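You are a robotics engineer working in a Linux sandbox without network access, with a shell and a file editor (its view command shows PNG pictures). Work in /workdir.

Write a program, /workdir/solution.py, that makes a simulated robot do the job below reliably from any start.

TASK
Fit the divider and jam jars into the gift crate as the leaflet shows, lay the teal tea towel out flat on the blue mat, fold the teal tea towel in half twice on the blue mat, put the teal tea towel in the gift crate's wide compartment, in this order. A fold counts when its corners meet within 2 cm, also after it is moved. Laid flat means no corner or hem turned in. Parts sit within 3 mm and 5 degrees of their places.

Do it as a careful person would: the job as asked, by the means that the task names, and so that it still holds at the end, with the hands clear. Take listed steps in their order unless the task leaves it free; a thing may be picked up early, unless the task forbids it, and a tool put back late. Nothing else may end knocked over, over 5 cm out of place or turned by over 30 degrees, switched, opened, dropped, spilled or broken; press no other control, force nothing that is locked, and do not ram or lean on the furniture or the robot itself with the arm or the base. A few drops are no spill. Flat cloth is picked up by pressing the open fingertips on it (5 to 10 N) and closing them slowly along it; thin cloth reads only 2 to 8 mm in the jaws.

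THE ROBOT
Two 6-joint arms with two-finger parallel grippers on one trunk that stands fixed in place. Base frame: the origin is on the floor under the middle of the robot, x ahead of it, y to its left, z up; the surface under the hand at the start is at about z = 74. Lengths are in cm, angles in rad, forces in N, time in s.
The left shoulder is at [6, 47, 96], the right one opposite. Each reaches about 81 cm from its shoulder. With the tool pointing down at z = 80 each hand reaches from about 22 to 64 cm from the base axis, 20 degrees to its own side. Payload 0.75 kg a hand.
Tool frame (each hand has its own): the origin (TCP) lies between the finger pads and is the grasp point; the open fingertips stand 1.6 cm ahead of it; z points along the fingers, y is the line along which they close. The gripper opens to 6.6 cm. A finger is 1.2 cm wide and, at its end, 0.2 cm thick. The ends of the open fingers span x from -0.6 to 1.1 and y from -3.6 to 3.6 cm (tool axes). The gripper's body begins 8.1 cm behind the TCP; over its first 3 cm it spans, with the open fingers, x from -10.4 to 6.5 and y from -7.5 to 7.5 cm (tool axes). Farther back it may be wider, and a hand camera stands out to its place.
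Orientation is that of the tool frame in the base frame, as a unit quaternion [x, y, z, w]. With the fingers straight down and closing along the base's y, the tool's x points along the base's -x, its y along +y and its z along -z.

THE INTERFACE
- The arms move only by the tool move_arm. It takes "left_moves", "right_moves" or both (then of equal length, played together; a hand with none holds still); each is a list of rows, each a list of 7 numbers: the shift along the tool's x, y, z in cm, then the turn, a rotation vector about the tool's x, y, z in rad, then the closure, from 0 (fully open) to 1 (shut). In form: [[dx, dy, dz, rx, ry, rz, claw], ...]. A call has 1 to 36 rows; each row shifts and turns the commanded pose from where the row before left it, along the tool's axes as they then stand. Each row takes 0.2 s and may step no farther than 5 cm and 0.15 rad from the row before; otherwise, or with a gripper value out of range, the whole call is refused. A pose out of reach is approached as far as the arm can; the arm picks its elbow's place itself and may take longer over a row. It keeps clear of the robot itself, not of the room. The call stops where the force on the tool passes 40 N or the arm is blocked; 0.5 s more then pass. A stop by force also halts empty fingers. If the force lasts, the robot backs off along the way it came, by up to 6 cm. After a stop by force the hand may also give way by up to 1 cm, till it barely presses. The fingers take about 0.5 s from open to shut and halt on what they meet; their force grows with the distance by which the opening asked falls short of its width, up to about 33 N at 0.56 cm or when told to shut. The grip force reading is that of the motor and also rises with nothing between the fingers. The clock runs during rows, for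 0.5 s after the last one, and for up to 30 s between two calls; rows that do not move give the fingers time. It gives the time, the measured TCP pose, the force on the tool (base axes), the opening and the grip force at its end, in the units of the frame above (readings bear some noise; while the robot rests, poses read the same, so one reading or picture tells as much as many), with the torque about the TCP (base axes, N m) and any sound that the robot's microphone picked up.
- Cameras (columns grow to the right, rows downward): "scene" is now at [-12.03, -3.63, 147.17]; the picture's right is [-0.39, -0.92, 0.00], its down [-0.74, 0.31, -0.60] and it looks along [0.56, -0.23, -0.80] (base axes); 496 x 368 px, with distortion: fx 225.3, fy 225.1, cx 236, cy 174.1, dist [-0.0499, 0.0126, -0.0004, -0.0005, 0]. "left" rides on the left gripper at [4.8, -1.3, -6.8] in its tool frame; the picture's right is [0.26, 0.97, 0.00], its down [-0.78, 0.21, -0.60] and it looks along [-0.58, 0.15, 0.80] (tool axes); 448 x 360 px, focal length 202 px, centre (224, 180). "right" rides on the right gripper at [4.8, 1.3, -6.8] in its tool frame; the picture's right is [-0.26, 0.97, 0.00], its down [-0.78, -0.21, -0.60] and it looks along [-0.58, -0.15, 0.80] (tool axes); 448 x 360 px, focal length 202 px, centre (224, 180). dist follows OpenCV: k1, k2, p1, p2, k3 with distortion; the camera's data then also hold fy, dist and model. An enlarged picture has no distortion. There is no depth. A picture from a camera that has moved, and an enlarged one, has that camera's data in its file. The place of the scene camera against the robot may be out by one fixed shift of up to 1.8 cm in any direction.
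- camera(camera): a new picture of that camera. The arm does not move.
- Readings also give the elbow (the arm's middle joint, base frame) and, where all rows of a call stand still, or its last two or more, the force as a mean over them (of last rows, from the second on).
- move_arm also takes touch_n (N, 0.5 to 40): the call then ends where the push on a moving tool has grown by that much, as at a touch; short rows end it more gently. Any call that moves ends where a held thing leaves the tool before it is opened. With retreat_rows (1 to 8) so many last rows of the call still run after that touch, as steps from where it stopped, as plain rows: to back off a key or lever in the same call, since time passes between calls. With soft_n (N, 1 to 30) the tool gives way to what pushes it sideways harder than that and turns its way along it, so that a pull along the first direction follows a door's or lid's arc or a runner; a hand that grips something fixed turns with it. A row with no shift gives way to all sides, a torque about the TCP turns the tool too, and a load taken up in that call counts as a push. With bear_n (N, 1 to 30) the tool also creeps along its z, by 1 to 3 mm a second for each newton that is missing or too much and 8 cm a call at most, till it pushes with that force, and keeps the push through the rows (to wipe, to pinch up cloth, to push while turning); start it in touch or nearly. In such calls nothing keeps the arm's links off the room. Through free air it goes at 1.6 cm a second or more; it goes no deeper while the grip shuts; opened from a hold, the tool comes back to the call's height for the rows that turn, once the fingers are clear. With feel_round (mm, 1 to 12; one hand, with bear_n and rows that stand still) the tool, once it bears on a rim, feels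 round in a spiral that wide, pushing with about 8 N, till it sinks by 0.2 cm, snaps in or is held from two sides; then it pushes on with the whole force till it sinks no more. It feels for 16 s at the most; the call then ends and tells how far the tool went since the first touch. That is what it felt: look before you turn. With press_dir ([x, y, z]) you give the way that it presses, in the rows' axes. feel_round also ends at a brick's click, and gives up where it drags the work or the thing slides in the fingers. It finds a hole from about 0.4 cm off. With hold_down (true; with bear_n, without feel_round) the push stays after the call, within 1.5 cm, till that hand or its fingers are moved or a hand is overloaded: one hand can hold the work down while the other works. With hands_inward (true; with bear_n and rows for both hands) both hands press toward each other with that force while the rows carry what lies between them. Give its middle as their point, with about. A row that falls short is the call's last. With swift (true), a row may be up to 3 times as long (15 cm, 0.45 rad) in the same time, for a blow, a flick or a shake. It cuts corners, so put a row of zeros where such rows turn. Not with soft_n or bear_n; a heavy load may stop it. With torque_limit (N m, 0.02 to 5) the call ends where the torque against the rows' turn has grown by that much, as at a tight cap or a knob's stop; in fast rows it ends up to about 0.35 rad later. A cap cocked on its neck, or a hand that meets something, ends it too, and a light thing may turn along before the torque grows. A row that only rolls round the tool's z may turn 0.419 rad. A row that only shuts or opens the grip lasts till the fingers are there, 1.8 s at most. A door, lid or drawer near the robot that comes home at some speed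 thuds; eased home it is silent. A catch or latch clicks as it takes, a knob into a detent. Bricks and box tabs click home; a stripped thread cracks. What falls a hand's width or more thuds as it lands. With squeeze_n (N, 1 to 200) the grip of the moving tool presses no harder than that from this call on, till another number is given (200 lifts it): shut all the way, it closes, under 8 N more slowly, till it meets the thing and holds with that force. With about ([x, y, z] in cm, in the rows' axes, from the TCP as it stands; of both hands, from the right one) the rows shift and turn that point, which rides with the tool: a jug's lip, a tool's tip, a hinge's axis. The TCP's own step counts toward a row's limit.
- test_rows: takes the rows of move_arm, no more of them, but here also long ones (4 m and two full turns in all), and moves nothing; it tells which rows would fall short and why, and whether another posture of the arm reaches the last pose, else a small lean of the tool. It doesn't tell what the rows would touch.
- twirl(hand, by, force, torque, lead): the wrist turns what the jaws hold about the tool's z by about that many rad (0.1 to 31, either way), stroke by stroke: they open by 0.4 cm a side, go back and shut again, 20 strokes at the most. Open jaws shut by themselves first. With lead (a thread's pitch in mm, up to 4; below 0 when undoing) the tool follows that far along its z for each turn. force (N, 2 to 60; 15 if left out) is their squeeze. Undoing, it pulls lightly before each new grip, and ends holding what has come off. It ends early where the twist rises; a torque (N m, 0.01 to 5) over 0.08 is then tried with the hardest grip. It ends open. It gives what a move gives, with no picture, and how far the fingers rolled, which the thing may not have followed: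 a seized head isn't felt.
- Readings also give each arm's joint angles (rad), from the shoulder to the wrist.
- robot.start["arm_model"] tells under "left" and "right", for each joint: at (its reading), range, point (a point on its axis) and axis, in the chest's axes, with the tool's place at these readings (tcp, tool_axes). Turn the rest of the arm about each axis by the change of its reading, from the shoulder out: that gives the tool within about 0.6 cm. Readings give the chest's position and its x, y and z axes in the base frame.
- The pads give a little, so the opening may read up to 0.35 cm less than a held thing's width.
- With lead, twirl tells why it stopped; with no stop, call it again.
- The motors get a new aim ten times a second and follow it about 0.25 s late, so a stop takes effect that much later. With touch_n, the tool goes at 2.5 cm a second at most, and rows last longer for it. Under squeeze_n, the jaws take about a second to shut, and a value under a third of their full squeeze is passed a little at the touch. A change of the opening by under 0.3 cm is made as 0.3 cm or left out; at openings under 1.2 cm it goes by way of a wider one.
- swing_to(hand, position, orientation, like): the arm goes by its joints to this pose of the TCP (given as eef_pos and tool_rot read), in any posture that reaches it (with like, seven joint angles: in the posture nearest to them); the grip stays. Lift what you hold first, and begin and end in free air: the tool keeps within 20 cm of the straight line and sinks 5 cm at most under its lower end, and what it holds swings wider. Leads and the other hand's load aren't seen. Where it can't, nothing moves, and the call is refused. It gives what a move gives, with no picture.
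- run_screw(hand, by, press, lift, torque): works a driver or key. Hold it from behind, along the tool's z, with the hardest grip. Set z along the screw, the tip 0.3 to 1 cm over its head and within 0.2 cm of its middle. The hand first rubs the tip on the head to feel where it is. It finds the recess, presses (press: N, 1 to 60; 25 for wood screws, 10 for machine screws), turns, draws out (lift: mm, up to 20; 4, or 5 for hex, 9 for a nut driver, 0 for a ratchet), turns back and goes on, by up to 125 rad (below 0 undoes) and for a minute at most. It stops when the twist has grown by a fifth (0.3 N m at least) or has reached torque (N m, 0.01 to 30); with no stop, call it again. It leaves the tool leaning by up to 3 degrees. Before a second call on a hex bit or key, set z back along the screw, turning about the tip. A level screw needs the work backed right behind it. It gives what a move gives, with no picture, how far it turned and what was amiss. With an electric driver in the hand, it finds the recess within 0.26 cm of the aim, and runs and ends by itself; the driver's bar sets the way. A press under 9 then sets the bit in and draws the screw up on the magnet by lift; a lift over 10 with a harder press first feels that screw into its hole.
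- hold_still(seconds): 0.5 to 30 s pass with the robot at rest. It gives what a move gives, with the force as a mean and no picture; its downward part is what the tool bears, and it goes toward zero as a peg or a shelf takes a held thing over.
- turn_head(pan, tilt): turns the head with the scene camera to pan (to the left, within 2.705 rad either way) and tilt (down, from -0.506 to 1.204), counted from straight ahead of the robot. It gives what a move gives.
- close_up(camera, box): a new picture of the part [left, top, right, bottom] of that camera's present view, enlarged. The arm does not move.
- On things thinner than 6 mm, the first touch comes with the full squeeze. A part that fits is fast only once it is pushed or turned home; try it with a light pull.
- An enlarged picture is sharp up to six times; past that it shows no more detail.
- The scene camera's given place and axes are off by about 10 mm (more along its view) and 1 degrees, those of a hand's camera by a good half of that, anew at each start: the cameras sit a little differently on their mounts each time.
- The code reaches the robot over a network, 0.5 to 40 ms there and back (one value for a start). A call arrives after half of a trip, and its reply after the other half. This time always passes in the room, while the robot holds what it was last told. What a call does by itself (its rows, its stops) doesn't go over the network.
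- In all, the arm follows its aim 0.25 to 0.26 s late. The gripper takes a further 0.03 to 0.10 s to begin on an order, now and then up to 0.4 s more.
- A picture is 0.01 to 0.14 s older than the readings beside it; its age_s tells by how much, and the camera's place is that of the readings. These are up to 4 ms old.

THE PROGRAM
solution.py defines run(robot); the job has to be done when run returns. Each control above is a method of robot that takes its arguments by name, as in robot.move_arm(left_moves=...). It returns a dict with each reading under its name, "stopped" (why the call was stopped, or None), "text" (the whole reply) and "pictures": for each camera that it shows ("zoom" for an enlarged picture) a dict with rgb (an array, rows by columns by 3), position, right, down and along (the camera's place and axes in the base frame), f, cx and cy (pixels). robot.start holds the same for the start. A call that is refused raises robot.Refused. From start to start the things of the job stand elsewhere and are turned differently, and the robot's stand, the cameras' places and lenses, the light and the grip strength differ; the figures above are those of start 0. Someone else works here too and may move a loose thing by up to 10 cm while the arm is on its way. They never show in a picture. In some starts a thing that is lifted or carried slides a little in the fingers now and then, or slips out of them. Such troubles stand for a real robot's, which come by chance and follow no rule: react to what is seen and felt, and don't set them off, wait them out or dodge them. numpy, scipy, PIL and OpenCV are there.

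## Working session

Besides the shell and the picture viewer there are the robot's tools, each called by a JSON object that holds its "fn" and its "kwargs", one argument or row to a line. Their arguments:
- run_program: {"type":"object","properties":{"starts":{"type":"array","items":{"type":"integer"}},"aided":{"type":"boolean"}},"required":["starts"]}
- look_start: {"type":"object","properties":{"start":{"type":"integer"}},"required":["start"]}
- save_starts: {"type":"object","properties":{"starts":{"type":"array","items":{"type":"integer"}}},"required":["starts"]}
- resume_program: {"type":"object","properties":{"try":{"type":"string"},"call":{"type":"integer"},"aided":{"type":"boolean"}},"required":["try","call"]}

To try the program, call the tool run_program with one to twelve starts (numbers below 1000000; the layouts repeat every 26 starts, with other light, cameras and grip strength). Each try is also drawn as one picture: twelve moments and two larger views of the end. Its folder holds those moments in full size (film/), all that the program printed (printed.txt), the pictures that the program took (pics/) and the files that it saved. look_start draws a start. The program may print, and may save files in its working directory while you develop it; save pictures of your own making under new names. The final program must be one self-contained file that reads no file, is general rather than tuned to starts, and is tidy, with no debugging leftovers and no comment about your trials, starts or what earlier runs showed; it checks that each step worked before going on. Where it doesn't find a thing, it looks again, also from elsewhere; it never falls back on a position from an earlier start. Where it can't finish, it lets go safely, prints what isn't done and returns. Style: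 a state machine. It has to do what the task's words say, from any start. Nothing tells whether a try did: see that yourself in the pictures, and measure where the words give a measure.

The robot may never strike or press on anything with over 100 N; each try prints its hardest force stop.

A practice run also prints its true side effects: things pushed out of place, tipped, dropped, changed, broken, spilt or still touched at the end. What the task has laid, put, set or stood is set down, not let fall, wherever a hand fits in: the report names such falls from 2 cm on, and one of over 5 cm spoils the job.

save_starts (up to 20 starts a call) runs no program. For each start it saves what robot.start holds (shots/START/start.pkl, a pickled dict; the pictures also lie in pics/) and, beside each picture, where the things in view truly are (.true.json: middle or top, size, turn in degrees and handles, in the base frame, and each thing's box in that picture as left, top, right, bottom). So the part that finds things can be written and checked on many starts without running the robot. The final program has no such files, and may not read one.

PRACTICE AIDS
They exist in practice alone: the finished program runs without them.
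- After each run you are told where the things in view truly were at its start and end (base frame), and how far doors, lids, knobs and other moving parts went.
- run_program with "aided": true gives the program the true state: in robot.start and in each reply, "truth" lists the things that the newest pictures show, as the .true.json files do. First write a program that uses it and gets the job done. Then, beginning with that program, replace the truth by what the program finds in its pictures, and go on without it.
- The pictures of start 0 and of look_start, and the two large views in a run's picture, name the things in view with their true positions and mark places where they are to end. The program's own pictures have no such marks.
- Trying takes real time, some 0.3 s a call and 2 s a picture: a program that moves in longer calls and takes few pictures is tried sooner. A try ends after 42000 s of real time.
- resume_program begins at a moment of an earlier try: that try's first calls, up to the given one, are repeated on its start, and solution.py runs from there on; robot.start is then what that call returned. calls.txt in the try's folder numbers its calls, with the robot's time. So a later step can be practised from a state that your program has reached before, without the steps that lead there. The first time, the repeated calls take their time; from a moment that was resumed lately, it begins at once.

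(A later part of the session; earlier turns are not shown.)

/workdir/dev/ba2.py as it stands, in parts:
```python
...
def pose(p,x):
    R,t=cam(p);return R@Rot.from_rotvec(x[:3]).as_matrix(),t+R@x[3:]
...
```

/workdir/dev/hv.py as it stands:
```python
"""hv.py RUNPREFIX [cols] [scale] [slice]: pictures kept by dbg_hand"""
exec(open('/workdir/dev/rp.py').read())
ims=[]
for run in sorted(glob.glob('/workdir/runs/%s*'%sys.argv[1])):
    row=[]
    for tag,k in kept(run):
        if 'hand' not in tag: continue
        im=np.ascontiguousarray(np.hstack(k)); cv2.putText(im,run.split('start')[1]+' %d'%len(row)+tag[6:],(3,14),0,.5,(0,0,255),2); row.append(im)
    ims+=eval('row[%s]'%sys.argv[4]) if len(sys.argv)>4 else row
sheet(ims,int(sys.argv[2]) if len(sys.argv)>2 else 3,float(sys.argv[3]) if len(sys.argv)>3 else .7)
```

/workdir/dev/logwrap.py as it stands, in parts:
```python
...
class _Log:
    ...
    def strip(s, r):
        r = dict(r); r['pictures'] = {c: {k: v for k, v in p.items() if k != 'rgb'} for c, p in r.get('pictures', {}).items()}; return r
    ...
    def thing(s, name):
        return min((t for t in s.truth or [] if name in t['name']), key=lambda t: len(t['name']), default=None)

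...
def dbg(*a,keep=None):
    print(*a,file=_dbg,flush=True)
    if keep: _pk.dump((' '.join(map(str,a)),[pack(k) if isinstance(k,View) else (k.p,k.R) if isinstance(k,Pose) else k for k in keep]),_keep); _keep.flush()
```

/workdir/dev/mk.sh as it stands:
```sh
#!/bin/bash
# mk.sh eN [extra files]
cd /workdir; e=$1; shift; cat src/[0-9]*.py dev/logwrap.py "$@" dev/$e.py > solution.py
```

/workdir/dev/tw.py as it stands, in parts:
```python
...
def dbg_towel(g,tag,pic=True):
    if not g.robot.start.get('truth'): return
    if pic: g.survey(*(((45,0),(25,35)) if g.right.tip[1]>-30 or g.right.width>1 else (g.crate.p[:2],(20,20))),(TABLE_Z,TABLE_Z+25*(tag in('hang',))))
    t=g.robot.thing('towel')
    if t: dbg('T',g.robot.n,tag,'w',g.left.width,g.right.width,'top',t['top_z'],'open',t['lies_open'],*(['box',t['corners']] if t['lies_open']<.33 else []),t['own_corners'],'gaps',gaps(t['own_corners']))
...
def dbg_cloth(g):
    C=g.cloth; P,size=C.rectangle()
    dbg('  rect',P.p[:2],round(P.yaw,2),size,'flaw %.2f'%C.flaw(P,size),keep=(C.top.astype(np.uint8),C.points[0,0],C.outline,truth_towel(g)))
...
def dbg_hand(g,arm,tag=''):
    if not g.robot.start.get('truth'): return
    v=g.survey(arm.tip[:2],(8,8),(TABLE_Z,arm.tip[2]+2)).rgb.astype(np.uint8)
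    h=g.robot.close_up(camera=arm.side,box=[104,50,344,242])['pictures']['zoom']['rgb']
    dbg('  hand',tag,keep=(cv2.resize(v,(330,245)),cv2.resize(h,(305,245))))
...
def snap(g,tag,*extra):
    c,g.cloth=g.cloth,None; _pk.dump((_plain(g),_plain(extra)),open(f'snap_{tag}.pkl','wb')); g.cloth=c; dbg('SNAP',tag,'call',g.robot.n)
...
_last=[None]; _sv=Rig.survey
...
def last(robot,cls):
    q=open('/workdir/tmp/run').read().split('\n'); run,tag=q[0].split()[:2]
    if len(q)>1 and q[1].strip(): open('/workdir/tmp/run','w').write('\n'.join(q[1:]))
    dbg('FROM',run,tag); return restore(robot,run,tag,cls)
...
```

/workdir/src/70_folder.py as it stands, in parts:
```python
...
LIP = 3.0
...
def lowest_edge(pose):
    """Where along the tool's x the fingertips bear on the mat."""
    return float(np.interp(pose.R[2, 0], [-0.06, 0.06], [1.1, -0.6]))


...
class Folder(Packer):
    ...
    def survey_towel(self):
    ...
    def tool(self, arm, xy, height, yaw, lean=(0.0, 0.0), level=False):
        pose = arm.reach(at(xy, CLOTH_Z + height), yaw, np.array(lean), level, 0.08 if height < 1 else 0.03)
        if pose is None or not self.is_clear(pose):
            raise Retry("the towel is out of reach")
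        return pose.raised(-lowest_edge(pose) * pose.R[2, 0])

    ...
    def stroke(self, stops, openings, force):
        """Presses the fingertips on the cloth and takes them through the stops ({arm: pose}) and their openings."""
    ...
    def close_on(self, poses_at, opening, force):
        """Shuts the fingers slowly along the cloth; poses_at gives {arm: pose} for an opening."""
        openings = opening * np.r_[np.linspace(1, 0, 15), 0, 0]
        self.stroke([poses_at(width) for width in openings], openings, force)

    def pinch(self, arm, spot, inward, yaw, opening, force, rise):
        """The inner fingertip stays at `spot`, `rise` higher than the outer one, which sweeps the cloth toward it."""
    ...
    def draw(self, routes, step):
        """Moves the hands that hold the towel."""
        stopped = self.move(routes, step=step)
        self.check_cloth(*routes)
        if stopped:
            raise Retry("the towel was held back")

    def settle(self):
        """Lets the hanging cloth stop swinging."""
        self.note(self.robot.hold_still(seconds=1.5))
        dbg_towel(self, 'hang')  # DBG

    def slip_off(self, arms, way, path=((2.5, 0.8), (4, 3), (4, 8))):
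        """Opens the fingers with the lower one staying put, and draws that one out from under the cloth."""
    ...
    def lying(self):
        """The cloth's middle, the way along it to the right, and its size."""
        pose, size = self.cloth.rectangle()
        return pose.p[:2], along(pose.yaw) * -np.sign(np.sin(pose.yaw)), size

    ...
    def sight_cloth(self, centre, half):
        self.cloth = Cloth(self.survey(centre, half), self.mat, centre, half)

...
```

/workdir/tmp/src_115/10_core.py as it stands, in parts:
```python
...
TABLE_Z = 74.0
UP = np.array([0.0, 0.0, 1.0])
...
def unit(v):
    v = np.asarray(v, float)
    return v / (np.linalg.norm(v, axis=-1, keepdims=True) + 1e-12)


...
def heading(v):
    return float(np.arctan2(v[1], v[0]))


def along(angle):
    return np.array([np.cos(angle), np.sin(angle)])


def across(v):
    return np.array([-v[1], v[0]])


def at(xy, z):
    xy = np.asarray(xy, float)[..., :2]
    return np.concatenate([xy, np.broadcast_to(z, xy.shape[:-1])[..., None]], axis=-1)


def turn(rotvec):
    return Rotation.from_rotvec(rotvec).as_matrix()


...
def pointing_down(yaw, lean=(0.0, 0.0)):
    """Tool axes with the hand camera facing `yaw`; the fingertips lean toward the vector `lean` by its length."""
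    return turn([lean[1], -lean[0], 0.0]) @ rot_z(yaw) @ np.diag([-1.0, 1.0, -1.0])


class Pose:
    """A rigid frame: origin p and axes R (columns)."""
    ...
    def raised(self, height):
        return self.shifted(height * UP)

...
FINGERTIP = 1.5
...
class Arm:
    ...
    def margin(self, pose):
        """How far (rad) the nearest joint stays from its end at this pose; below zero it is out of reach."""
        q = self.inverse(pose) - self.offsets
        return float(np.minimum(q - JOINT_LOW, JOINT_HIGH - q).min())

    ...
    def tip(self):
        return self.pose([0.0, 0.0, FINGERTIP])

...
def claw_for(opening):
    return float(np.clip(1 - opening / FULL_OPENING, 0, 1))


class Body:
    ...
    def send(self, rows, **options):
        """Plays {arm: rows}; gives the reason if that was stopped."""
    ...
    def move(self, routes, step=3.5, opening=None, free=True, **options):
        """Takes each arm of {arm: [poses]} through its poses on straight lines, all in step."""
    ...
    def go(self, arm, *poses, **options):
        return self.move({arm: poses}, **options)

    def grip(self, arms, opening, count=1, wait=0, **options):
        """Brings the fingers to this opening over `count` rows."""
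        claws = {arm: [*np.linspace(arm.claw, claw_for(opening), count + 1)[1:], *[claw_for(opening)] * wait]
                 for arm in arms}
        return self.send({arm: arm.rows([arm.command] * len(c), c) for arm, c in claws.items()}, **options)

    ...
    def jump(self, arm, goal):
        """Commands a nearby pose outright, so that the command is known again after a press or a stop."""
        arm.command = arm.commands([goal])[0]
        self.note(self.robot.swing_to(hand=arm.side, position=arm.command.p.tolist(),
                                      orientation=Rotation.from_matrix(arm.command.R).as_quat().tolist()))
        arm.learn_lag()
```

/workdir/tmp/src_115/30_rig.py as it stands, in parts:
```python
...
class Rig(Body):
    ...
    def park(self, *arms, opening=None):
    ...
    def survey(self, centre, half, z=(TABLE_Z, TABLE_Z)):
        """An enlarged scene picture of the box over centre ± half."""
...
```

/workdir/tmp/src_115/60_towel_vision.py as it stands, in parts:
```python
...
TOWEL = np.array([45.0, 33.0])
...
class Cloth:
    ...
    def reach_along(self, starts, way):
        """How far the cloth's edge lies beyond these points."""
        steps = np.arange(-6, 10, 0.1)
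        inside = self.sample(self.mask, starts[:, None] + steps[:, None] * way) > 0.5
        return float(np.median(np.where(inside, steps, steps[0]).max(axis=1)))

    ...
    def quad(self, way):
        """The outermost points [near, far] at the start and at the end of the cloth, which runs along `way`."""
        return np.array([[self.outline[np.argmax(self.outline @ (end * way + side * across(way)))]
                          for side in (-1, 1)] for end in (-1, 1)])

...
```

{"fn": "resume_program", "kwargs": {
  "try": "115_start16",
  "call": 266,
  "aided": true
}}

```text
start 16: the program ran to its end; ended at 417 s after 23 calls; force stops 0; side effects: jc towel is still touched; picture: runs/126_start16/film.png
truly, at the start (base frame, cm): crate divider middle [47.0, -41.7, 77.0], turned -99.0 degrees; strawberry jam jar middle [49.7, -54.1, 78.0], turned -99.0 degrees; quince jam jar middle [54.9, -48.3, 78.0], turned -99.0 degrees; gooseberry jam jar middle [40.8, -52.7, 78.0], turned -99.0 degrees; rhubarb jam jar middle [37.5, -45.7, 78.0], turned -99.0 degrees; blackberry jam jar middle [46.2, -47.0, 78.0], turned -99.0 degrees; teal tea towel middle [42.2, 23.7, 75.5], its own corners [[54.1, 9.9, 74.1], [63.2, 24.4, 74.1], [23.0, 20.7, 74.1], [32.5, 12.0, 74.1]], 37% lying open; blue mat top [40.0, -2.0, 74.0], turned -90.0 degrees; gift crate's wide compartment top [46.1, -47.7, 74.6], turned -99.0 degrees; gift crate middle [46.6, -44.2, 76.1], turned -99.0 degrees
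truly, at the end (base frame, cm): crate divider middle [47.6, -36.5, 77.0], turned -98.0 degrees; strawberry jam jar middle [37.9, -31.4, 78.0], turned -98.0 degrees; rhubarb jam jar middle [53.3, -33.8, 78.0], turned -98.0 degrees; blackberry jam jar middle [58.6, -34.6, 78.0], turned -98.0 degrees; teal tea towel middle [37.8, 6.4, 74.4], its own corners [[31.2, -1.2, 76.1], [32.8, -3.0, 74.5], [29.7, -3.7, 74.3], [29.7, -4.0, 74.1]], 26% lying open; gift crate middle [46.6, -44.0, 76.1], turned -98.0 degrees
4.9 [32.2 -7.3 74.4] [32.3 -2.4 74.4] [-5.7 -9.  13.9] [[30.5,-4.5,74.7],[30.4,-4.9,74.4],[29.5,-4.5,74.3],[29.4,-4.8,74.1]]
3.16 [32.4 -5.5 74.4] [32.4 -2.3 74.3] [-10.  -15.7  12.9] [[30.7,-4.5,74.7],[30.6,-4.9,74.4],[29.7,-4.5,74.3],[29.6,-4.8,74.1]]
2.48 [32.4 -4.9 74.4] [32.4 -2.4 74.4] [ -8.7 -17.4  13.1] [[30.7,-4.5,74.7],[30.7,-4.8,74.4],[29.8,-4.5,74.3],[29.7,-4.9,74.1]]
1.69 [32.5 -4.  74.4] [32.5 -2.4 74.4] [4.5 7.4 4.5] [[30.7,-3.6,75.7],[31.2,-4.4,74.4],[30.2,-4.1,74.3],[30.2,-4.4,74.1]]
0.85 [32.7 -3.2 74.5] [32.7 -2.3 74.5] [ 7.  12.8 -0.1] [[31.1,-2.9,76.3],[31.9,-3.9,74.3],[29.4,-3.8,74.3],[29.4,-4.0,74.1]]
0.26 [33.  -2.1 74.4] [33.  -1.8 74.4] [ -8.4 -15.2  10.8] [[31.2,-1.2,76.1],[32.8,-3.0,74.5],[29.7,-3.7,74.3],[29.7,-4.0,74.1]]
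```

```bash
cd /workdir && python3 dev/hv.py '12[56]_start16' 2 1.0 2:
```

```text
(no output)
```

View /workdir/tmp/m.png

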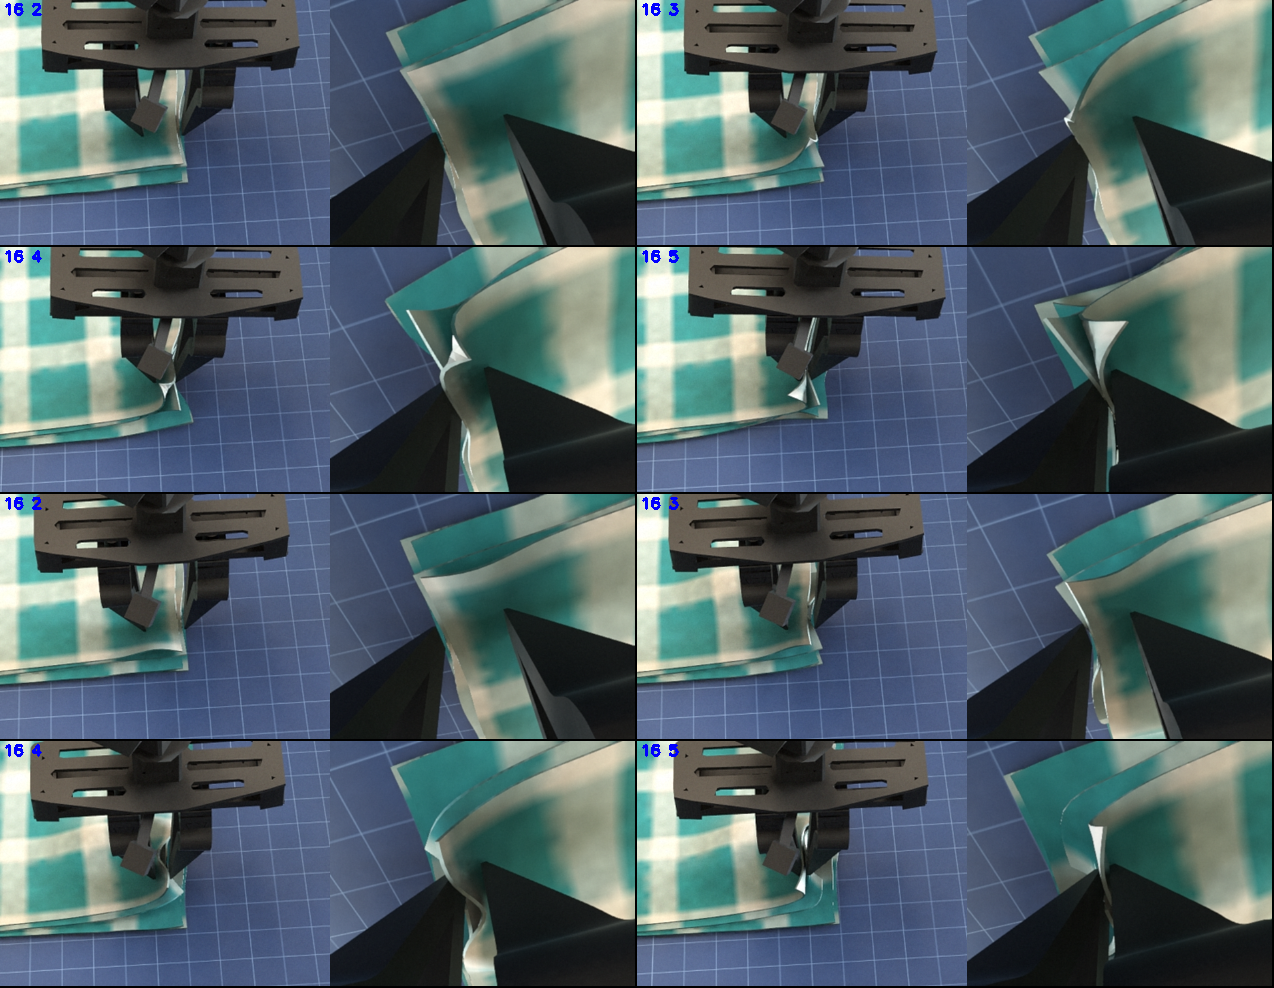

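```bash
cd /workdir && cat > dev/e64.py <<'E'
def run(robot):
    kind,push,roll,force,opening,inset=a=eval(open('/workdir/tmp/run').readline().split(None,2)[2]); g,_=last(robot,Job); dbg('ARGS',a)
    g.survey_towel(); arm=g.right
    middle,way,size=g.lying(); yaw=heading(across(way))
    if kind=='crease': way=-way; arm=g.left
    inward=-way
    edge=middle+way*size[0]/2-along(yaw)*(size[1]/2-inset)
    R=turn(np.cross(at(inward, 0), UP) * roll) @ pointing_down(yaw); up=R[:,1]*np.sign(R[2,1])
    def P(s,w,h=0): return Pose(at(edge+s*inward,TABLE_Z+.15+h)+up*w/2-FINGERTIP*R[:,2],R)
    first=P(-1.5,opening); print('margin',arm.margin(first))
    g.go(arm,first.raised(9),first.raised(3),opening=opening); g.go(arm,first.raised(.9),step=1.0)
    c0=arm.command
    for part in ([(-1.5,opening)]*7+[(s,opening) for s in np.linspace(-1.5,push/2,8)],[(s,opening) for s in np.linspace(push/2,push,6)],[(push,w) for w in np.r_[np.linspace(opening,0,12),0,0]]):
        rows=arm.rows([Pose(c0.p+P(*x).p-first.p,c0.R) for x in part],[claw_for(x[1]) for x in part])
        g.send({arm:rows},bear_n=force,press_dir=(arm.command.R.T@-UP).tolist(),hold_down=True)
        dbg_hand(g,arm); t=g.robot.thing('towel')
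        tips=[arm.pose([0,s*arm.width/2,1.6]) for s in(-1,1)]
        print(arm.width,*np.round(tips,1),str(t['own_corners']).replace(' ',''))
    g.jump(arm,P(push,0,1.5)); dbg_hand(g,arm); spot=edge+push*inward
    g.move({arm:[g.tool(arm,spot-back*way,height,yaw,l*inward) for back,height,l in ((0,4,.7),(3,12,.3),(10,22,0),(10,28,0))]},step=1.5); g.settle()
    for l in open('dbg.txt'):
        if 'hang' in l: print(re.sub(r'box \[\[.*?\]\] ','',l).strip()[:170])
E
bash dev/mk.sh e64 dev/tw.py; cat > tmp/run <<'E'
115_start16 266 ('crease',2.5,0.85,3,4,8.3)
115_start16 266 ('edge',2.5,0.85,3,4,7)
E
```

```text
(no output)
```

{"fn": "resume_program", "kwargs": {
  "try": "115_start16",
  "call": 266,
  "aided": true
}}

```text
start 16: the program ran to its end; ended at 426 s after 20 calls; force stops 0; side effects: jc towel is still touched; picture: runs/127_start16/film.png
truly, at the start (base frame, cm): crate divider middle [47.0, -41.7, 77.0], turned -99.0 degrees; strawberry jam jar middle [49.7, -54.1, 78.0], turned -99.0 degrees; quince jam jar middle [54.9, -48.3, 78.0], turned -99.0 degrees; gooseberry jam jar middle [40.8, -52.7, 78.0], turned -99.0 degrees; rhubarb jam jar middle [37.5, -45.7, 78.0], turned -99.0 degrees; blackberry jam jar middle [46.2, -47.0, 78.0], turned -99.0 degrees; teal tea towel middle [42.2, 23.7, 75.5], its own corners [[54.1, 9.9, 74.1], [63.2, 24.4, 74.1], [23.0, 20.7, 74.1], [32.5, 12.0, 74.1]], 37% lying open; blue mat top [40.0, -2.0, 74.0], turned -90.0 degrees; gift crate's wide compartment top [46.1, -47.7, 74.6], turned -99.0 degrees; gift crate middle [46.6, -44.2, 76.1], turned -99.0 degrees
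truly, at the end (base frame, cm): crate divider middle [47.6, -36.5, 77.0], turned -98.0 degrees; strawberry jam jar middle [37.9, -31.4, 78.0], turned -98.0 degrees; quince jam jar middle [42.9, -32.2, 78.0], turned -99.0 degrees; gooseberry jam jar middle [48.2, -33.1, 78.0], turned -99.0 degrees; rhubarb jam jar middle [53.3, -33.8, 78.0], turned -98.0 degrees; blackberry jam jar middle [58.6, -34.6, 78.0], turned -98.0 degrees; teal tea towel middle [38.1, 5.2, 89.1], its own corners [[36.2, 3.9, 82.6], [42.1, -0.2, 74.1], [38.2, 13.9, 74.1], [32.5, 6.2, 80.9]], 11% lying open; blue mat top [40.0, -2.0, 74.0], turned -90.0 degrees; gift crate's wide compartment top [46.1, -47.5, 74.6], turned -98.0 degrees; gift crate middle [46.6, -44.0, 76.1], turned -98.0 degrees
margin 0.45580103454741927
3.98 [37.4 13.8 77.2] [37.4 16.5 74.2] [[30.3,-4.7,74.6],[30.2,-5.1,74.5],[29.4,-4.7,74.3],[29.2,-5.0,74.1]]
4.0 [37.  12.2 77.3] [37.  14.9 74.2] [[30.4,-4.8,74.6],[30.2,-5.1,74.4],[29.4,-4.7,74.3],[29.2,-5.1,74.1]]
0.93 [37.1 13.5 74.9] [37.2 14.1 74.2] [[30.3,-4.7,74.6],[30.2,-5.1,74.4],[29.4,-4.7,74.3],[29.2,-5.1,74.1]]
T 20 hang w 0.99 2.45 top 104.7 open 0.11 [[36.2, 3.9, 82.6], [42.1, -0.2, 74.1], [38.2, 13.9, 74.1], [32.5, 6.2, 80.9]] gaps [11.1, 11.7, 4.7, 14.6, 13.3, 13.4]
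```

{"fn": "resume_program", "kwargs": {
  "try": "115_start16",
  "call": 266,
  "aided": true
}}

```text
start 16: the program ran to its end; ended at 426 s after 20 calls; force stops 0; side effects: jc towel is still touched; picture: runs/128_start16/film.png
truly, at the start (base frame, cm): crate divider middle [47.0, -41.7, 77.0], turned -99.0 degrees; strawberry jam jar middle [49.7, -54.1, 78.0], turned -99.0 degrees; quince jam jar middle [54.9, -48.3, 78.0], turned -99.0 degrees; gooseberry jam jar middle [40.8, -52.7, 78.0], turned -99.0 degrees; rhubarb jam jar middle [37.5, -45.7, 78.0], turned -99.0 degrees; blackberry jam jar middle [46.2, -47.0, 78.0], turned -99.0 degrees; teal tea towel middle [42.2, 23.7, 75.5], its own corners [[54.1, 9.9, 74.1], [63.2, 24.4, 74.1], [23.0, 20.7, 74.1], [32.5, 12.0, 74.1]], 37% lying open; blue mat top [40.0, -2.0, 74.0], turned -90.0 degrees; gift crate's wide compartment top [46.1, -47.7, 74.6], turned -99.0 degrees; gift crate middle [46.6, -44.2, 76.1], turned -99.0 degrees
truly, at the end (base frame, cm): crate divider middle [47.6, -36.5, 77.0], turned -98.0 degrees; strawberry jam jar middle [37.9, -31.4, 78.0], turned -98.0 degrees; quince jam jar middle [42.9, -32.2, 78.0], turned -99.0 degrees; gooseberry jam jar middle [48.2, -33.1, 78.0], turned -99.0 degrees; rhubarb jam jar middle [53.3, -33.8, 78.0], turned -98.0 degrees; blackberry jam jar middle [58.6, -34.6, 78.0], turned -98.0 degrees; teal tea towel middle [37.0, 7.4, 90.6], its own corners [[29.2, 7.4, 102.8], [28.9, 7.4, 102.5], [28.7, 7.7, 101.2], [32.8, 10.0, 80.4]], 9% lying open; blue mat top [40.0, -2.0, 74.0], turned -90.0 degrees; gift crate's wide compartment top [46.1, -47.5, 74.6], turned -98.0 degrees
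margin 0.291321405703985
3.94 [35.7 -4.3 74.2] [35.8 -1.7 77.2] [[30.4,-4.6,74.6],[30.2,-4.9,74.4],[29.5,-4.5,74.2],[29.6,-4.9,74.1]]
3.95 [35.6 -3.  74.2] [35.7 -0.4 77.2] [[30.2,-3.7,74.6],[30.1,-4.1,74.4],[29.4,-3.6,74.2],[29.7,-4.1,74.1]]
0.45 [35.6 -1.9 74.4] [35.6 -1.6 74.7] [[30.1,-3.1,74.8],[30.1,-3.4,74.6],[29.3,-2.9,74.2],[29.8,-3.3,74.1]]
T 20 hang w 2.51 0.34 top 104.4 open 0.09 [[29.2, 7.4, 102.8], [28.9, 7.4, 102.5], [28.7, 7.7, 101.2], [32.8, 10.0, 80.4]] gaps [0.4, 1.3, 1.7]
```

```bash
cd /workdir && python3 dev/hv.py '12[78]_start16' 2 1.0
```

```text
(no output)
```

View /workdir/tmp/m.png

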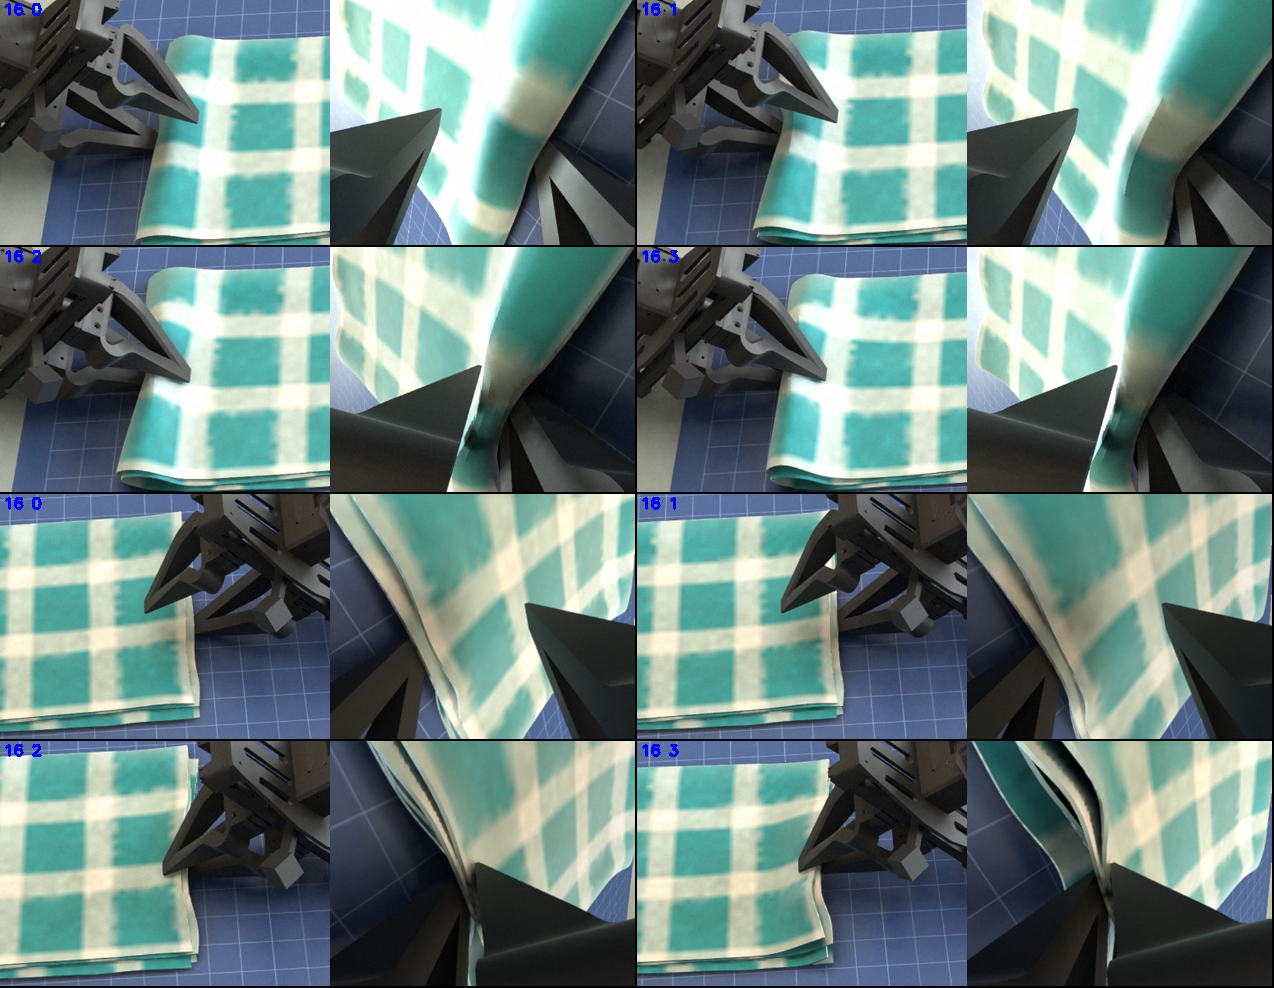

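```bash
cd /workdir && cat > dev/e65.py <<'E'
def scoop(g,arm,edge,inward,yaw,push,roll=.85,opening=4,force=3):
    R=turn(np.cross(at(inward, 0), UP) * roll) @ pointing_down(yaw); up=R[:,1]*np.sign(R[2,1])
    def P(s,w,h=0): return Pose(at(edge+s*inward,TABLE_Z+.15+h)+up*w/2-FINGERTIP*R[:,2],R)
    first=P(-1.5,opening)
    g.go(arm,first.raised(9),first.raised(3),opening=opening); g.go(arm,first.raised(.9),step=1.0)
    c0=arm.command
    for part in ([(-1.5,opening)]*7,[(s,opening) for s in np.linspace(-1.5,push,12)],[(push,w) for w in np.r_[np.linspace(opening,0,12),0,0]]):
        rows=arm.rows([Pose(c0.p+P(*x).p-first.p,c0.R) for x in part],[claw_for(x[1]) for x in part])
        g.send({arm:rows},bear_n=force,press_dir=(arm.command.R.T@-UP).tolist(),hold_down=True)
        dbg_hand(g,arm); dbg_towel(g,'scoop',False)
    g.jump(arm,P(push,0,1.5)); dbg_hand(g,arm)
def run(robot):
    ins,push=a=eval(open('/workdir/tmp/run').readline().split(None,2)[2]); g,_=last(robot,Job); dbg('ARGS',a); self=g
    g.survey_towel()
    if 1:
        arm, inset, height = self.left, 6.5, 5.0
        middle, way, size = self.lying()
        near, far = self.cloth.quad(way)[0]
        spot = far + unit(near - far) * (TOWEL[1] / 2 - inset) + LIP * way
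        self.pinch(arm, spot, way, heading(across(way)), LIP + 2, 3, 0.35)
        start = np.array([spot[0], size[0] - LIP - 4])
        self.draw({arm: [self.tool(arm, start, 1.5, 0.0)]}, 2.5)
        self.sight_cloth(middle + start - spot, size[::-1] / 2 + 6)
        way=self.lying()[1]; corner = self.cloth.quad(way)[1, 0]
        sp=corner+ins*across(way)-LIP*way; R=self.right
        self.pinch(R,sp,-way,heading(across(way)),LIP+2,3,.35)
        self.go(R,self.tool(R,sp,.5,heading(across(way))),step=.5); self.grip([R],3,count=4); self.go(R,R.pose.raised(6),step=1.5); dbg_hand(g,R); self.park(R)
        self.sight_cloth(middle + start - spot, size[::-1] / 2 + 6)
        dbg_towel(self, 'dragged', False); dbg_cloth(self)  # DBG
        corner = self.cloth.quad(self.lying()[1])[1, 0]
        way = unit(corner + inset * across(way) - start)
        end = corner + inset * across(way) - 2.2 * way
        def roll_to(stops, step):
            self.draw({arm: [self.tool(arm, xy, z, heading(across(way)), -trail * way) for xy, z, trail in stops]}, step)
        roll_to([(start + 1.5 * way, 0.7 * height, 0.2), (start + 5 * way, height, 0.5), (start + 15 * way, height, 0.5),
                 (end - 10 * way, height, 0.4), (end - 2 * way, height, 0.3)], 1.5)
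        for _ in range(4):
            self.sight_cloth(corner + inset * across(way), (14, 14))
            crept = self.cloth.reach_along(corner + np.outer(np.arange(1, 5, 0.5), across(way)), way) * way
            corner, end = corner + crept, end + crept
            if (end - arm.tip[:2]) @ way < 1.3:
                break
            roll_to([(end - 0.8 * way, height, 0.3)], 1.0)
        roll_to([(end, 1.2, 0.3)], 1.0)
        self.slip_off([arm], way)
    g.survey_towel(); snap(g,'p',0); arm=g.right
    middle,way,size=g.lying(); yaw=heading(across(way))
    edge=middle+way*size[0]/2-along(yaw)*(size[1]/2-ins)
    scoop(g,arm,edge,-way,yaw,push); spot=edge-push*way
    g.move({arm:[g.tool(arm,spot-back*way,height,yaw,-l*way) for back,height,l in ((0,4,.7),(3,12,.3),(10,22,0),(10,28,0))]},step=1.5); g.settle()
    for l in open('dbg.txt'):
        if l.startswith(('T','pinch','SNAP')): print(re.sub(r'box \[\[.*?\]\] ','',l).strip().replace(', ',',')[:150])
E
bash dev/mk.sh e65 dev/tw.py; cat > tmp/run <<'E'
115_start16 245 (6.5,2.5)
E
```

```text
(no output)
```

{"fn": "resume_program", "kwargs": {
  "try": "115_start16",
  "call": 245,
  "aided": true
}}

```text
start 16: the program ran to its end; ended at 449 s after 51 calls; force stops 0; side effects: jc towel is still touched; picture: runs/129_start16/film.png
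truly, at the start (base frame, cm): crate divider middle [47.0, -41.7, 77.0], turned -99.0 degrees; strawberry jam jar middle [49.7, -54.1, 78.0], turned -99.0 degrees; quince jam jar middle [54.9, -48.3, 78.0], turned -99.0 degrees; gooseberry jam jar middle [40.8, -52.7, 78.0], turned -99.0 degrees; rhubarb jam jar middle [37.5, -45.7, 78.0], turned -99.0 degrees; blackberry jam jar middle [46.2, -47.0, 78.0], turned -99.0 degrees; teal tea towel middle [42.2, 23.7, 75.5], its own corners [[54.1, 9.9, 74.1], [63.2, 24.4, 74.1], [23.0, 20.7, 74.1], [32.5, 12.0, 74.1]], 37% lying open; blue mat top [40.0, -2.0, 74.0], turned -90.0 degrees; gift crate's wide compartment top [46.1, -47.7, 74.6], turned -99.0 degrees; gift crate middle [46.6, -44.2, 76.1], turned -99.0 degrees
truly, at the end (base frame, cm): crate divider middle [47.6, -36.5, 77.0], turned -98.0 degrees; strawberry jam jar middle [37.9, -31.4, 78.0], turned -98.0 degrees; quince jam jar middle [42.9, -32.2, 78.0], turned -99.0 degrees; gooseberry jam jar middle [48.2, -33.1, 78.0], turned -99.0 degrees; rhubarb jam jar middle [53.3, -33.8, 78.0], turned -98.0 degrees; blackberry jam jar middle [58.6, -34.6, 78.0], turned -98.0 degrees; teal tea towel middle [37.2, 8.1, 90.4], its own corners [[28.8, 6.6, 101.9], [29.0, 5.7, 101.2], [29.1, 5.8, 100.6], [30.5, 11.8, 80.1]], 9% lying open; blue mat top [40.0, -2.0, 74.0], turned -90.0 degrees; gift crate's wide compartment top [46.1, -47.5, 74.6], turned -98.0 degrees
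T 3 see w 2.48 2.45 top 75.6 open 0.5 [[30.6,20.7,74.1],[30.6,20.6,74.3],[31.1,-24.7,74.3],[31.0,-25.0,74.1]] gaps [0.2,0.4]
pinch left 0.56 [-0.09  0.31  0.45] lean 0.07
pinch right 0.49 [-0.03 -0.18  0.72] lean 0.07
T 24 dragged w 0.25 3.01 top 76.9 open 0.49 [[30.8,39.9,76.5],[30.9,39.7,76.9],[30.3,-4.2,74.2],[30.4,-4.7,74.1]] gaps [0.5,0.5]
T 34 see w 2.51 3.01 top 75.7 open 0.26 [[30.1,-4.5,74.6],[30.0,-4.7,74.4],[29.8,-4.2,74.3],[29.8,-4.5,74.1]] gaps [0.3,0.4,0.6,0.5,0.5,0.4]
SNAP p call 34
T 39 scoop w 2.51 3.97 top 75.7 open 0.26 [[30.1,-4.5,74.6],[30.0,-4.7,74.4],[29.8,-4.2,74.3],[29.8,-4.5,74.1]] gaps [0.3,0.4,0.6,0.5,0.5,0.4]
T 42 scoop w 2.51 4.01 top 75.8 open 0.25 [[30.0,-3.8,74.6],[30.0,-4.1,74.4],[29.8,-3.5,74.2],[30.2,-3.9,74.1]] gaps [0.4,0.6,0.5,0.7,0.5,0.4]
T 45 scoop w 2.51 0.51 top 75.9 open 0.25 [[29.9,-3.2,74.9],[30.0,-3.4,74.6],[29.8,-2.8,74.2],[30.3,-3.1,74.1]] gaps [0.4,0.6,0.9,0.7,0.8,0.7]
T 51 hang w 2.51 0.42 top 104.2 open 0.09 [[28.8,6.6,101.9],[29.0,5.7,101.2],[29.1,5.8,100.6],[30.5,11.7,80.1]] gaps [1.2,0.6,1.6]
```

```bash
cd /workdir && python3 dev/hv.py '129_start16' 2 1.0 1:
```

```text
(no output)
```

View /workdir/tmp/m.png

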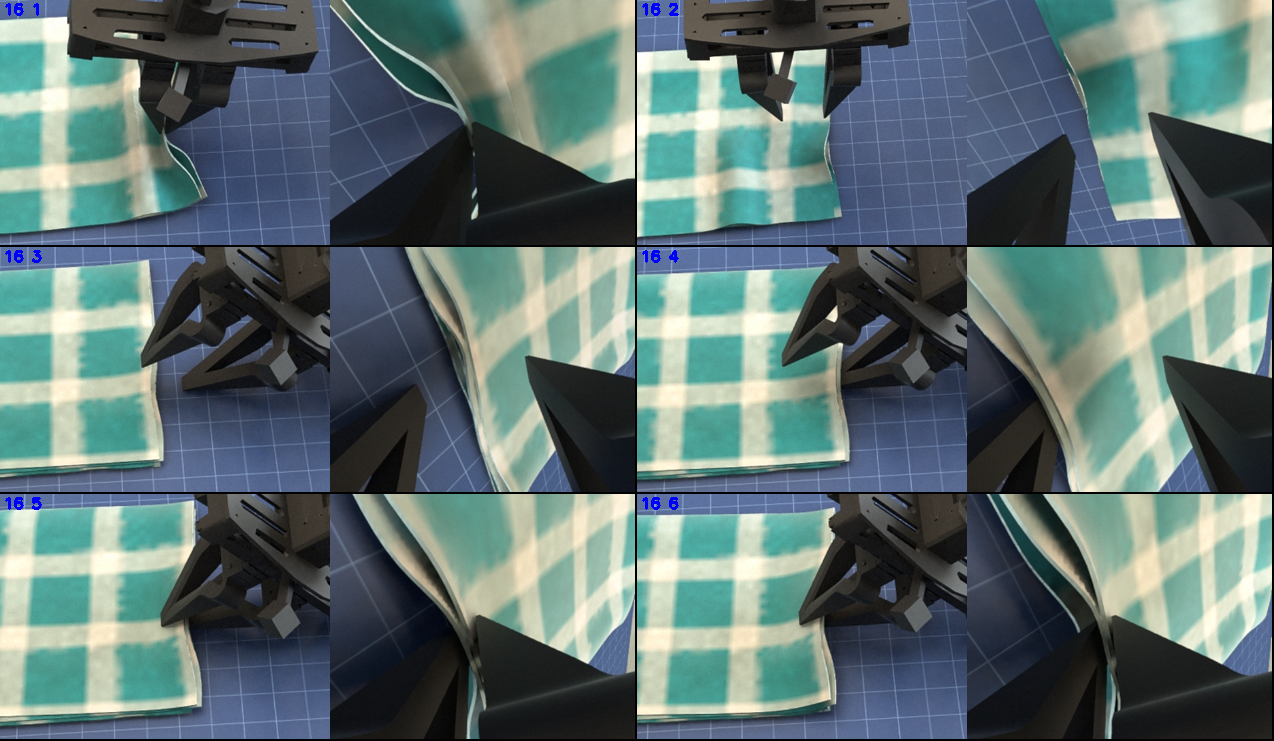

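```bash
cd /workdir && cat > dev/e62.py <<'E'
def pinch2(self, arm, spot, inward, yaw, opening, force, roll):
    meeting = self.tool(arm, spot, 0, yaw, level=True)
    R = turn(np.cross(at(inward, 0), UP) * roll) @ meeting.R
    self.close_on(lambda width:{arm: Pose(meeting(FINGERTIP * UP) + at(-inward, np.sin(roll)) * width / 2 - FINGERTIP * R[:, 2], R)}, opening, force)
def run(robot):
    lip,roll,force,opening,inset=a=eval(open('/workdir/tmp/run').readline().split(None,2)[2]); g,_=last(robot,Job); dbg('ARGS',a)
    g.survey_towel(); arm=g.right
    middle,way,size=g.lying()
    yaw=heading(across(way))
    spot=middle+way*(size[0]/2-lip)-along(yaw)*(size[1]/2-inset)
    pinch2(g,arm,spot,-way,yaw,opening,force,roll)
    g.move({arm:[g.tool(arm,spot-back*way,height,yaw) for back,height in ((0,4),(3,12),(10,22),(10,26))]},step=1.5); g.settle()
    g.move({arm:[g.tool(arm,spot-back*way,height,yaw,-t*way) for back,height,t in ((22,23,0),(18.5,19,0),(16,17,0),(9,9.5,.1),(2,3,.2),(0,1.2,.2))]},step=1.2); g.slip_off([arm],way); dbg_towel(g,'laid'); dbg_hand(g,arm)
    for l in list(open('dbg.txt'))[4:]:
        if l.startswith(('T','pinch')): print(re.sub(r'box \[\[.*?\]\] ','',l).strip().replace(', ',',')[:170])
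E
bash dev/mk.sh e62 dev/tw.py; cat > tmp/run <<'E'
115_start16 266 (3,0.09,8,4.5,6)
115_start16 266 (3,0.065,8,4.5,6)
115_start16 266 (3,0.09,8,4.5,9.5)
E
```

```text
(no output)
```

{"fn": "resume_program", "kwargs": {
  "try": "115_start16",
  "call": 266,
  "aided": true
}}

```text
start 16: the program crashed; ended at 421 s after 12 calls; force stops 0; side effects: jc towel is still touched; picture: runs/130_start16/film.png
truly, at the start (base frame, cm): crate divider middle [47.0, -41.7, 77.0], turned -99.0 degrees; strawberry jam jar middle [49.7, -54.1, 78.0], turned -99.0 degrees; quince jam jar middle [54.9, -48.3, 78.0], turned -99.0 degrees; gooseberry jam jar middle [40.8, -52.7, 78.0], turned -99.0 degrees; rhubarb jam jar middle [37.5, -45.7, 78.0], turned -99.0 degrees; blackberry jam jar middle [46.2, -47.0, 78.0], turned -99.0 degrees; teal tea towel middle [42.2, 23.7, 75.5], its own corners [[54.1, 9.9, 74.1], [63.2, 24.4, 74.1], [23.0, 20.7, 74.1], [32.5, 12.0, 74.1]], 37% lying open; blue mat top [40.0, -2.0, 74.0], turned -90.0 degrees; gift crate's wide compartment top [46.1, -47.7, 74.6], turned -99.0 degrees; gift crate middle [46.6, -44.2, 76.1], turned -99.0 degrees
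truly, at the end (base frame, cm): crate divider middle [47.6, -36.5, 77.0], turned -98.0 degrees; strawberry jam jar middle [37.9, -31.4, 78.0], turned -98.0 degrees; quince jam jar middle [42.9, -32.2, 78.0], turned -99.0 degrees; gooseberry jam jar middle [48.2, -33.1, 78.0], turned -99.0 degrees; rhubarb jam jar middle [53.3, -33.8, 78.0], turned -98.0 degrees; blackberry jam jar middle [58.6, -34.6, 78.0], turned -98.0 degrees; teal tea towel middle [37.3, 7.8, 87.7], its own corners [[30.7, 5.6, 100.8], [31.5, 4.9, 99.7], [30.7, 5.7, 97.9], [40.6, 1.8, 75.4]], 9% lying open; blue mat top [40.0, -2.0, 74.0], turned -90.0 degrees
Traceback (most recent call last):
  File "solution.py", line 1755, in run
    g.move({arm:[g.tool(arm,spot-back*way,height,yaw,-t*way) for back,height,t in ((22,23,0),(18.5,19,0),(16,17,0),(9,9.5,.1),(2,3,.2),(0,1.2,.2))]},step=1.2); g.slip_off([arm],way); dbg_towel(g,'laid'); dbg_hand(g,arm)
                 ~~~~~~^^^^^^^^^^^^^^^^^^^^^^^^^^^^^^^^^^^^^
  File "solution.py", line 1277, in tool
    raise Retry("the towel is out of reach")
<run_path>.Retry: the towel is out of reach
```

{"fn": "resume_program", "kwargs": {
  "try": "115_start16",
  "call": 266,
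  "aided": true
}}

```text
start 16: the program crashed; ended at 421 s after 12 calls; force stops 0; side effects: jc towel is still touched; picture: runs/131_start16/film.png
truly, at the start (base frame, cm): crate divider middle [47.0, -41.7, 77.0], turned -99.0 degrees; strawberry jam jar middle [49.7, -54.1, 78.0], turned -99.0 degrees; quince jam jar middle [54.9, -48.3, 78.0], turned -99.0 degrees; gooseberry jam jar middle [40.8, -52.7, 78.0], turned -99.0 degrees; rhubarb jam jar middle [37.5, -45.7, 78.0], turned -99.0 degrees; blackberry jam jar middle [46.2, -47.0, 78.0], turned -99.0 degrees; teal tea towel middle [42.2, 23.7, 75.5], its own corners [[54.1, 9.9, 74.1], [63.2, 24.4, 74.1], [23.0, 20.7, 74.1], [32.5, 12.0, 74.1]], 37% lying open; blue mat top [40.0, -2.0, 74.0], turned -90.0 degrees; gift crate's wide compartment top [46.1, -47.7, 74.6], turned -99.0 degrees; gift crate middle [46.6, -44.2, 76.1], turned -99.0 degrees
truly, at the end (base frame, cm): crate divider middle [47.6, -36.5, 77.0], turned -98.0 degrees; strawberry jam jar middle [37.9, -31.4, 78.0], turned -98.0 degrees; quince jam jar middle [42.9, -32.2, 78.0], turned -99.0 degrees; gooseberry jam jar middle [48.2, -33.1, 78.0], turned -99.0 degrees; rhubarb jam jar middle [53.3, -33.8, 78.0], turned -98.0 degrees; blackberry jam jar middle [58.6, -34.6, 78.0], turned -98.0 degrees; teal tea towel middle [36.9, 8.5, 90.6], its own corners [[30.1, 6.4, 101.5], [30.6, 5.6, 100.4], [30.1, 7.2, 98.2], [29.9, 6.6, 98.1]], 10% lying open; blue mat top [40.0, -2.0, 74.0], turned -90.0 degrees
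Traceback (most recent call last):
  File "solution.py", line 1755, in run
    g.move({arm:[g.tool(arm,spot-back*way,height,yaw,-t*way) for back,height,t in ((22,23,0),(18.5,19,0),(16,17,0),(9,9.5,.1),(2,3,.2),(0,1.2,.2))]},step=1.2); g.slip_off([arm],way); dbg_towel(g,'laid'); dbg_hand(g,arm)
                 ~~~~~~^^^^^^^^^^^^^^^^^^^^^^^^^^^^^^^^^^^^^
  File "solution.py", line 1277, in tool
    raise Retry("the towel is out of reach")
<run_path>.Retry: the towel is out of reach
```

{"fn": "resume_program", "kwargs": {
  "try": "115_start16",
  "call": 266,
  "aided": true
}}

```text
start 16: the program crashed; ended at 421 s after 12 calls; force stops 0; side effects: jc towel is still touched; picture: runs/132_start16/film.png
truly, at the start (base frame, cm): crate divider middle [47.0, -41.7, 77.0], turned -99.0 degrees; strawberry jam jar middle [49.7, -54.1, 78.0], turned -99.0 degrees; quince jam jar middle [54.9, -48.3, 78.0], turned -99.0 degrees; gooseberry jam jar middle [40.8, -52.7, 78.0], turned -99.0 degrees; rhubarb jam jar middle [37.5, -45.7, 78.0], turned -99.0 degrees; blackberry jam jar middle [46.2, -47.0, 78.0], turned -99.0 degrees; teal tea towel middle [42.2, 23.7, 75.5], its own corners [[54.1, 9.9, 74.1], [63.2, 24.4, 74.1], [23.0, 20.7, 74.1], [32.5, 12.0, 74.1]], 37% lying open; blue mat top [40.0, -2.0, 74.0], turned -90.0 degrees; gift crate's wide compartment top [46.1, -47.7, 74.6], turned -99.0 degrees; gift crate middle [46.6, -44.2, 76.1], turned -99.0 degrees
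truly, at the end (base frame, cm): crate divider middle [47.6, -36.5, 77.0], turned -98.0 degrees; strawberry jam jar middle [37.9, -31.4, 78.0], turned -98.0 degrees; quince jam jar middle [42.9, -32.2, 78.0], turned -99.0 degrees; gooseberry jam jar middle [48.2, -33.1, 78.0], turned -99.0 degrees; rhubarb jam jar middle [53.3, -33.8, 78.0], turned -98.0 degrees; blackberry jam jar middle [58.6, -34.6, 78.0], turned -98.0 degrees; teal tea towel middle [39.8, 8.4, 89.5], its own corners [[32.2, 4.2, 100.1], [32.6, 4.3, 96.6], [32.8, 3.8, 95.1], [45.1, 5.7, 81.0]], 9% lying open; blue mat top [40.0, -2.0, 74.0], turned -90.0 degrees
Traceback (most recent call last):
  File "solution.py", line 1755, in run
    g.move({arm:[g.tool(arm,spot-back*way,height,yaw,-t*way) for back,height,t in ((22,23,0),(18.5,19,0),(16,17,0),(9,9.5,.1),(2,3,.2),(0,1.2,.2))]},step=1.2); g.slip_off([arm],way); dbg_towel(g,'laid'); dbg_hand(g,arm)
                 ~~~~~~^^^^^^^^^^^^^^^^^^^^^^^^^^^^^^^^^^^^^
  File "solution.py", line 1277, in tool
    raise Retry("the towel is out of reach")
<run_path>.Retry: the towel is out of reach
```

```bash
cd /workdir && cat > dev/e66.py <<'E'
def scoop(g,arm,edge,inward,yaw,push,roll=.85,opening=4,force=3,pitch=0):
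    R=turn(np.cross(at(inward, 0), UP) * roll) @ pointing_down(yaw,pitch*along(yaw)); up=R[:,1]*np.sign(R[2,1])
    def P(s,w,h=0): return Pose(at(edge+s*inward,TABLE_Z+.15+h)+up*w/2-FINGERTIP*R[:,2],R).raised(-lowest_edge(Pose(R=R))*R[2,0])
    path=[(s,opening) for s in np.linspace(-1.5,push,12)]+[(push,w) for w in np.r_[np.linspace(opening,0,10),0,0]]
    g.stroke([{arm:P(*x)} for x in path],[w for _,w in path],force)
    for k in range(3):
        dbg('pinch w',arm.width)
        if arm.width<.6: break
        g.go(arm,P(push,2.5,.2),opening=2.5,step=.5); push+=.5
        g.go(arm,P(push,2.5,.2),step=.5); g.go(arm,P(push,0,.5),opening=0,step=.3); dbg_hand(g,arm)
def run(robot):
    push,roll,pitch,inset=a=eval(open('/workdir/tmp/run').readline().split(None,2)[2]); g,_=last(robot,Job); dbg('ARGS',a)
    g.survey_towel(); arm=g.left
    middle,way,size=g.lying(); yaw=heading(across(way))
    edge=middle-way*size[0]/2-along(yaw)*(size[1]/2-inset)
    scoop(g,arm,edge,way,yaw,push,roll,pitch=pitch); spot=edge+push*way; lean=pitch*along(yaw)
    g.move({arm:[g.tool(arm,spot+back*way,height,yaw,l*way+lean) for back,height,l in ((0,4,.7),(3,12,.3),(10,22,0),(10,26,0),(-6,26,0))]},step=1.5); g.settle(); dbg_hand(g,arm)
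    v=g.survey(arm.tip[:2],(12,8),(74,102)).rgb.astype(np.uint8)
    g.move({arm:[g.tool(arm,spot+on*way,height,yaw,-t*way+lean) for on,height,t in ((-6,19.5,0),(4,16,.05),(12,8,.1),(17,3,.2),(19,1.2,.2))]},step=1.2); g.slip_off([arm],way); dbg_towel(g,'laid'); g.survey_towel()
    dbg('  hand',keep=(cv2.resize(v,(330,245)),cv2.resize(_last[0].rgb.astype(np.uint8),(305,245))))
    for l in list(open('dbg.txt'))[4:]:
        if l.startswith(('T','pinch')): print(re.sub(r'box \[\[.*?\]\] ','',l).strip().replace(', ',',')[:170])
E
bash dev/mk.sh e66 dev/tw.py; cat > tmp/run <<'E'
115_start16 266 (2.5,.85,0,8.3)
115_start16 266 (3.5,.85,0,8.3)
E
```

```text
(no output)
```

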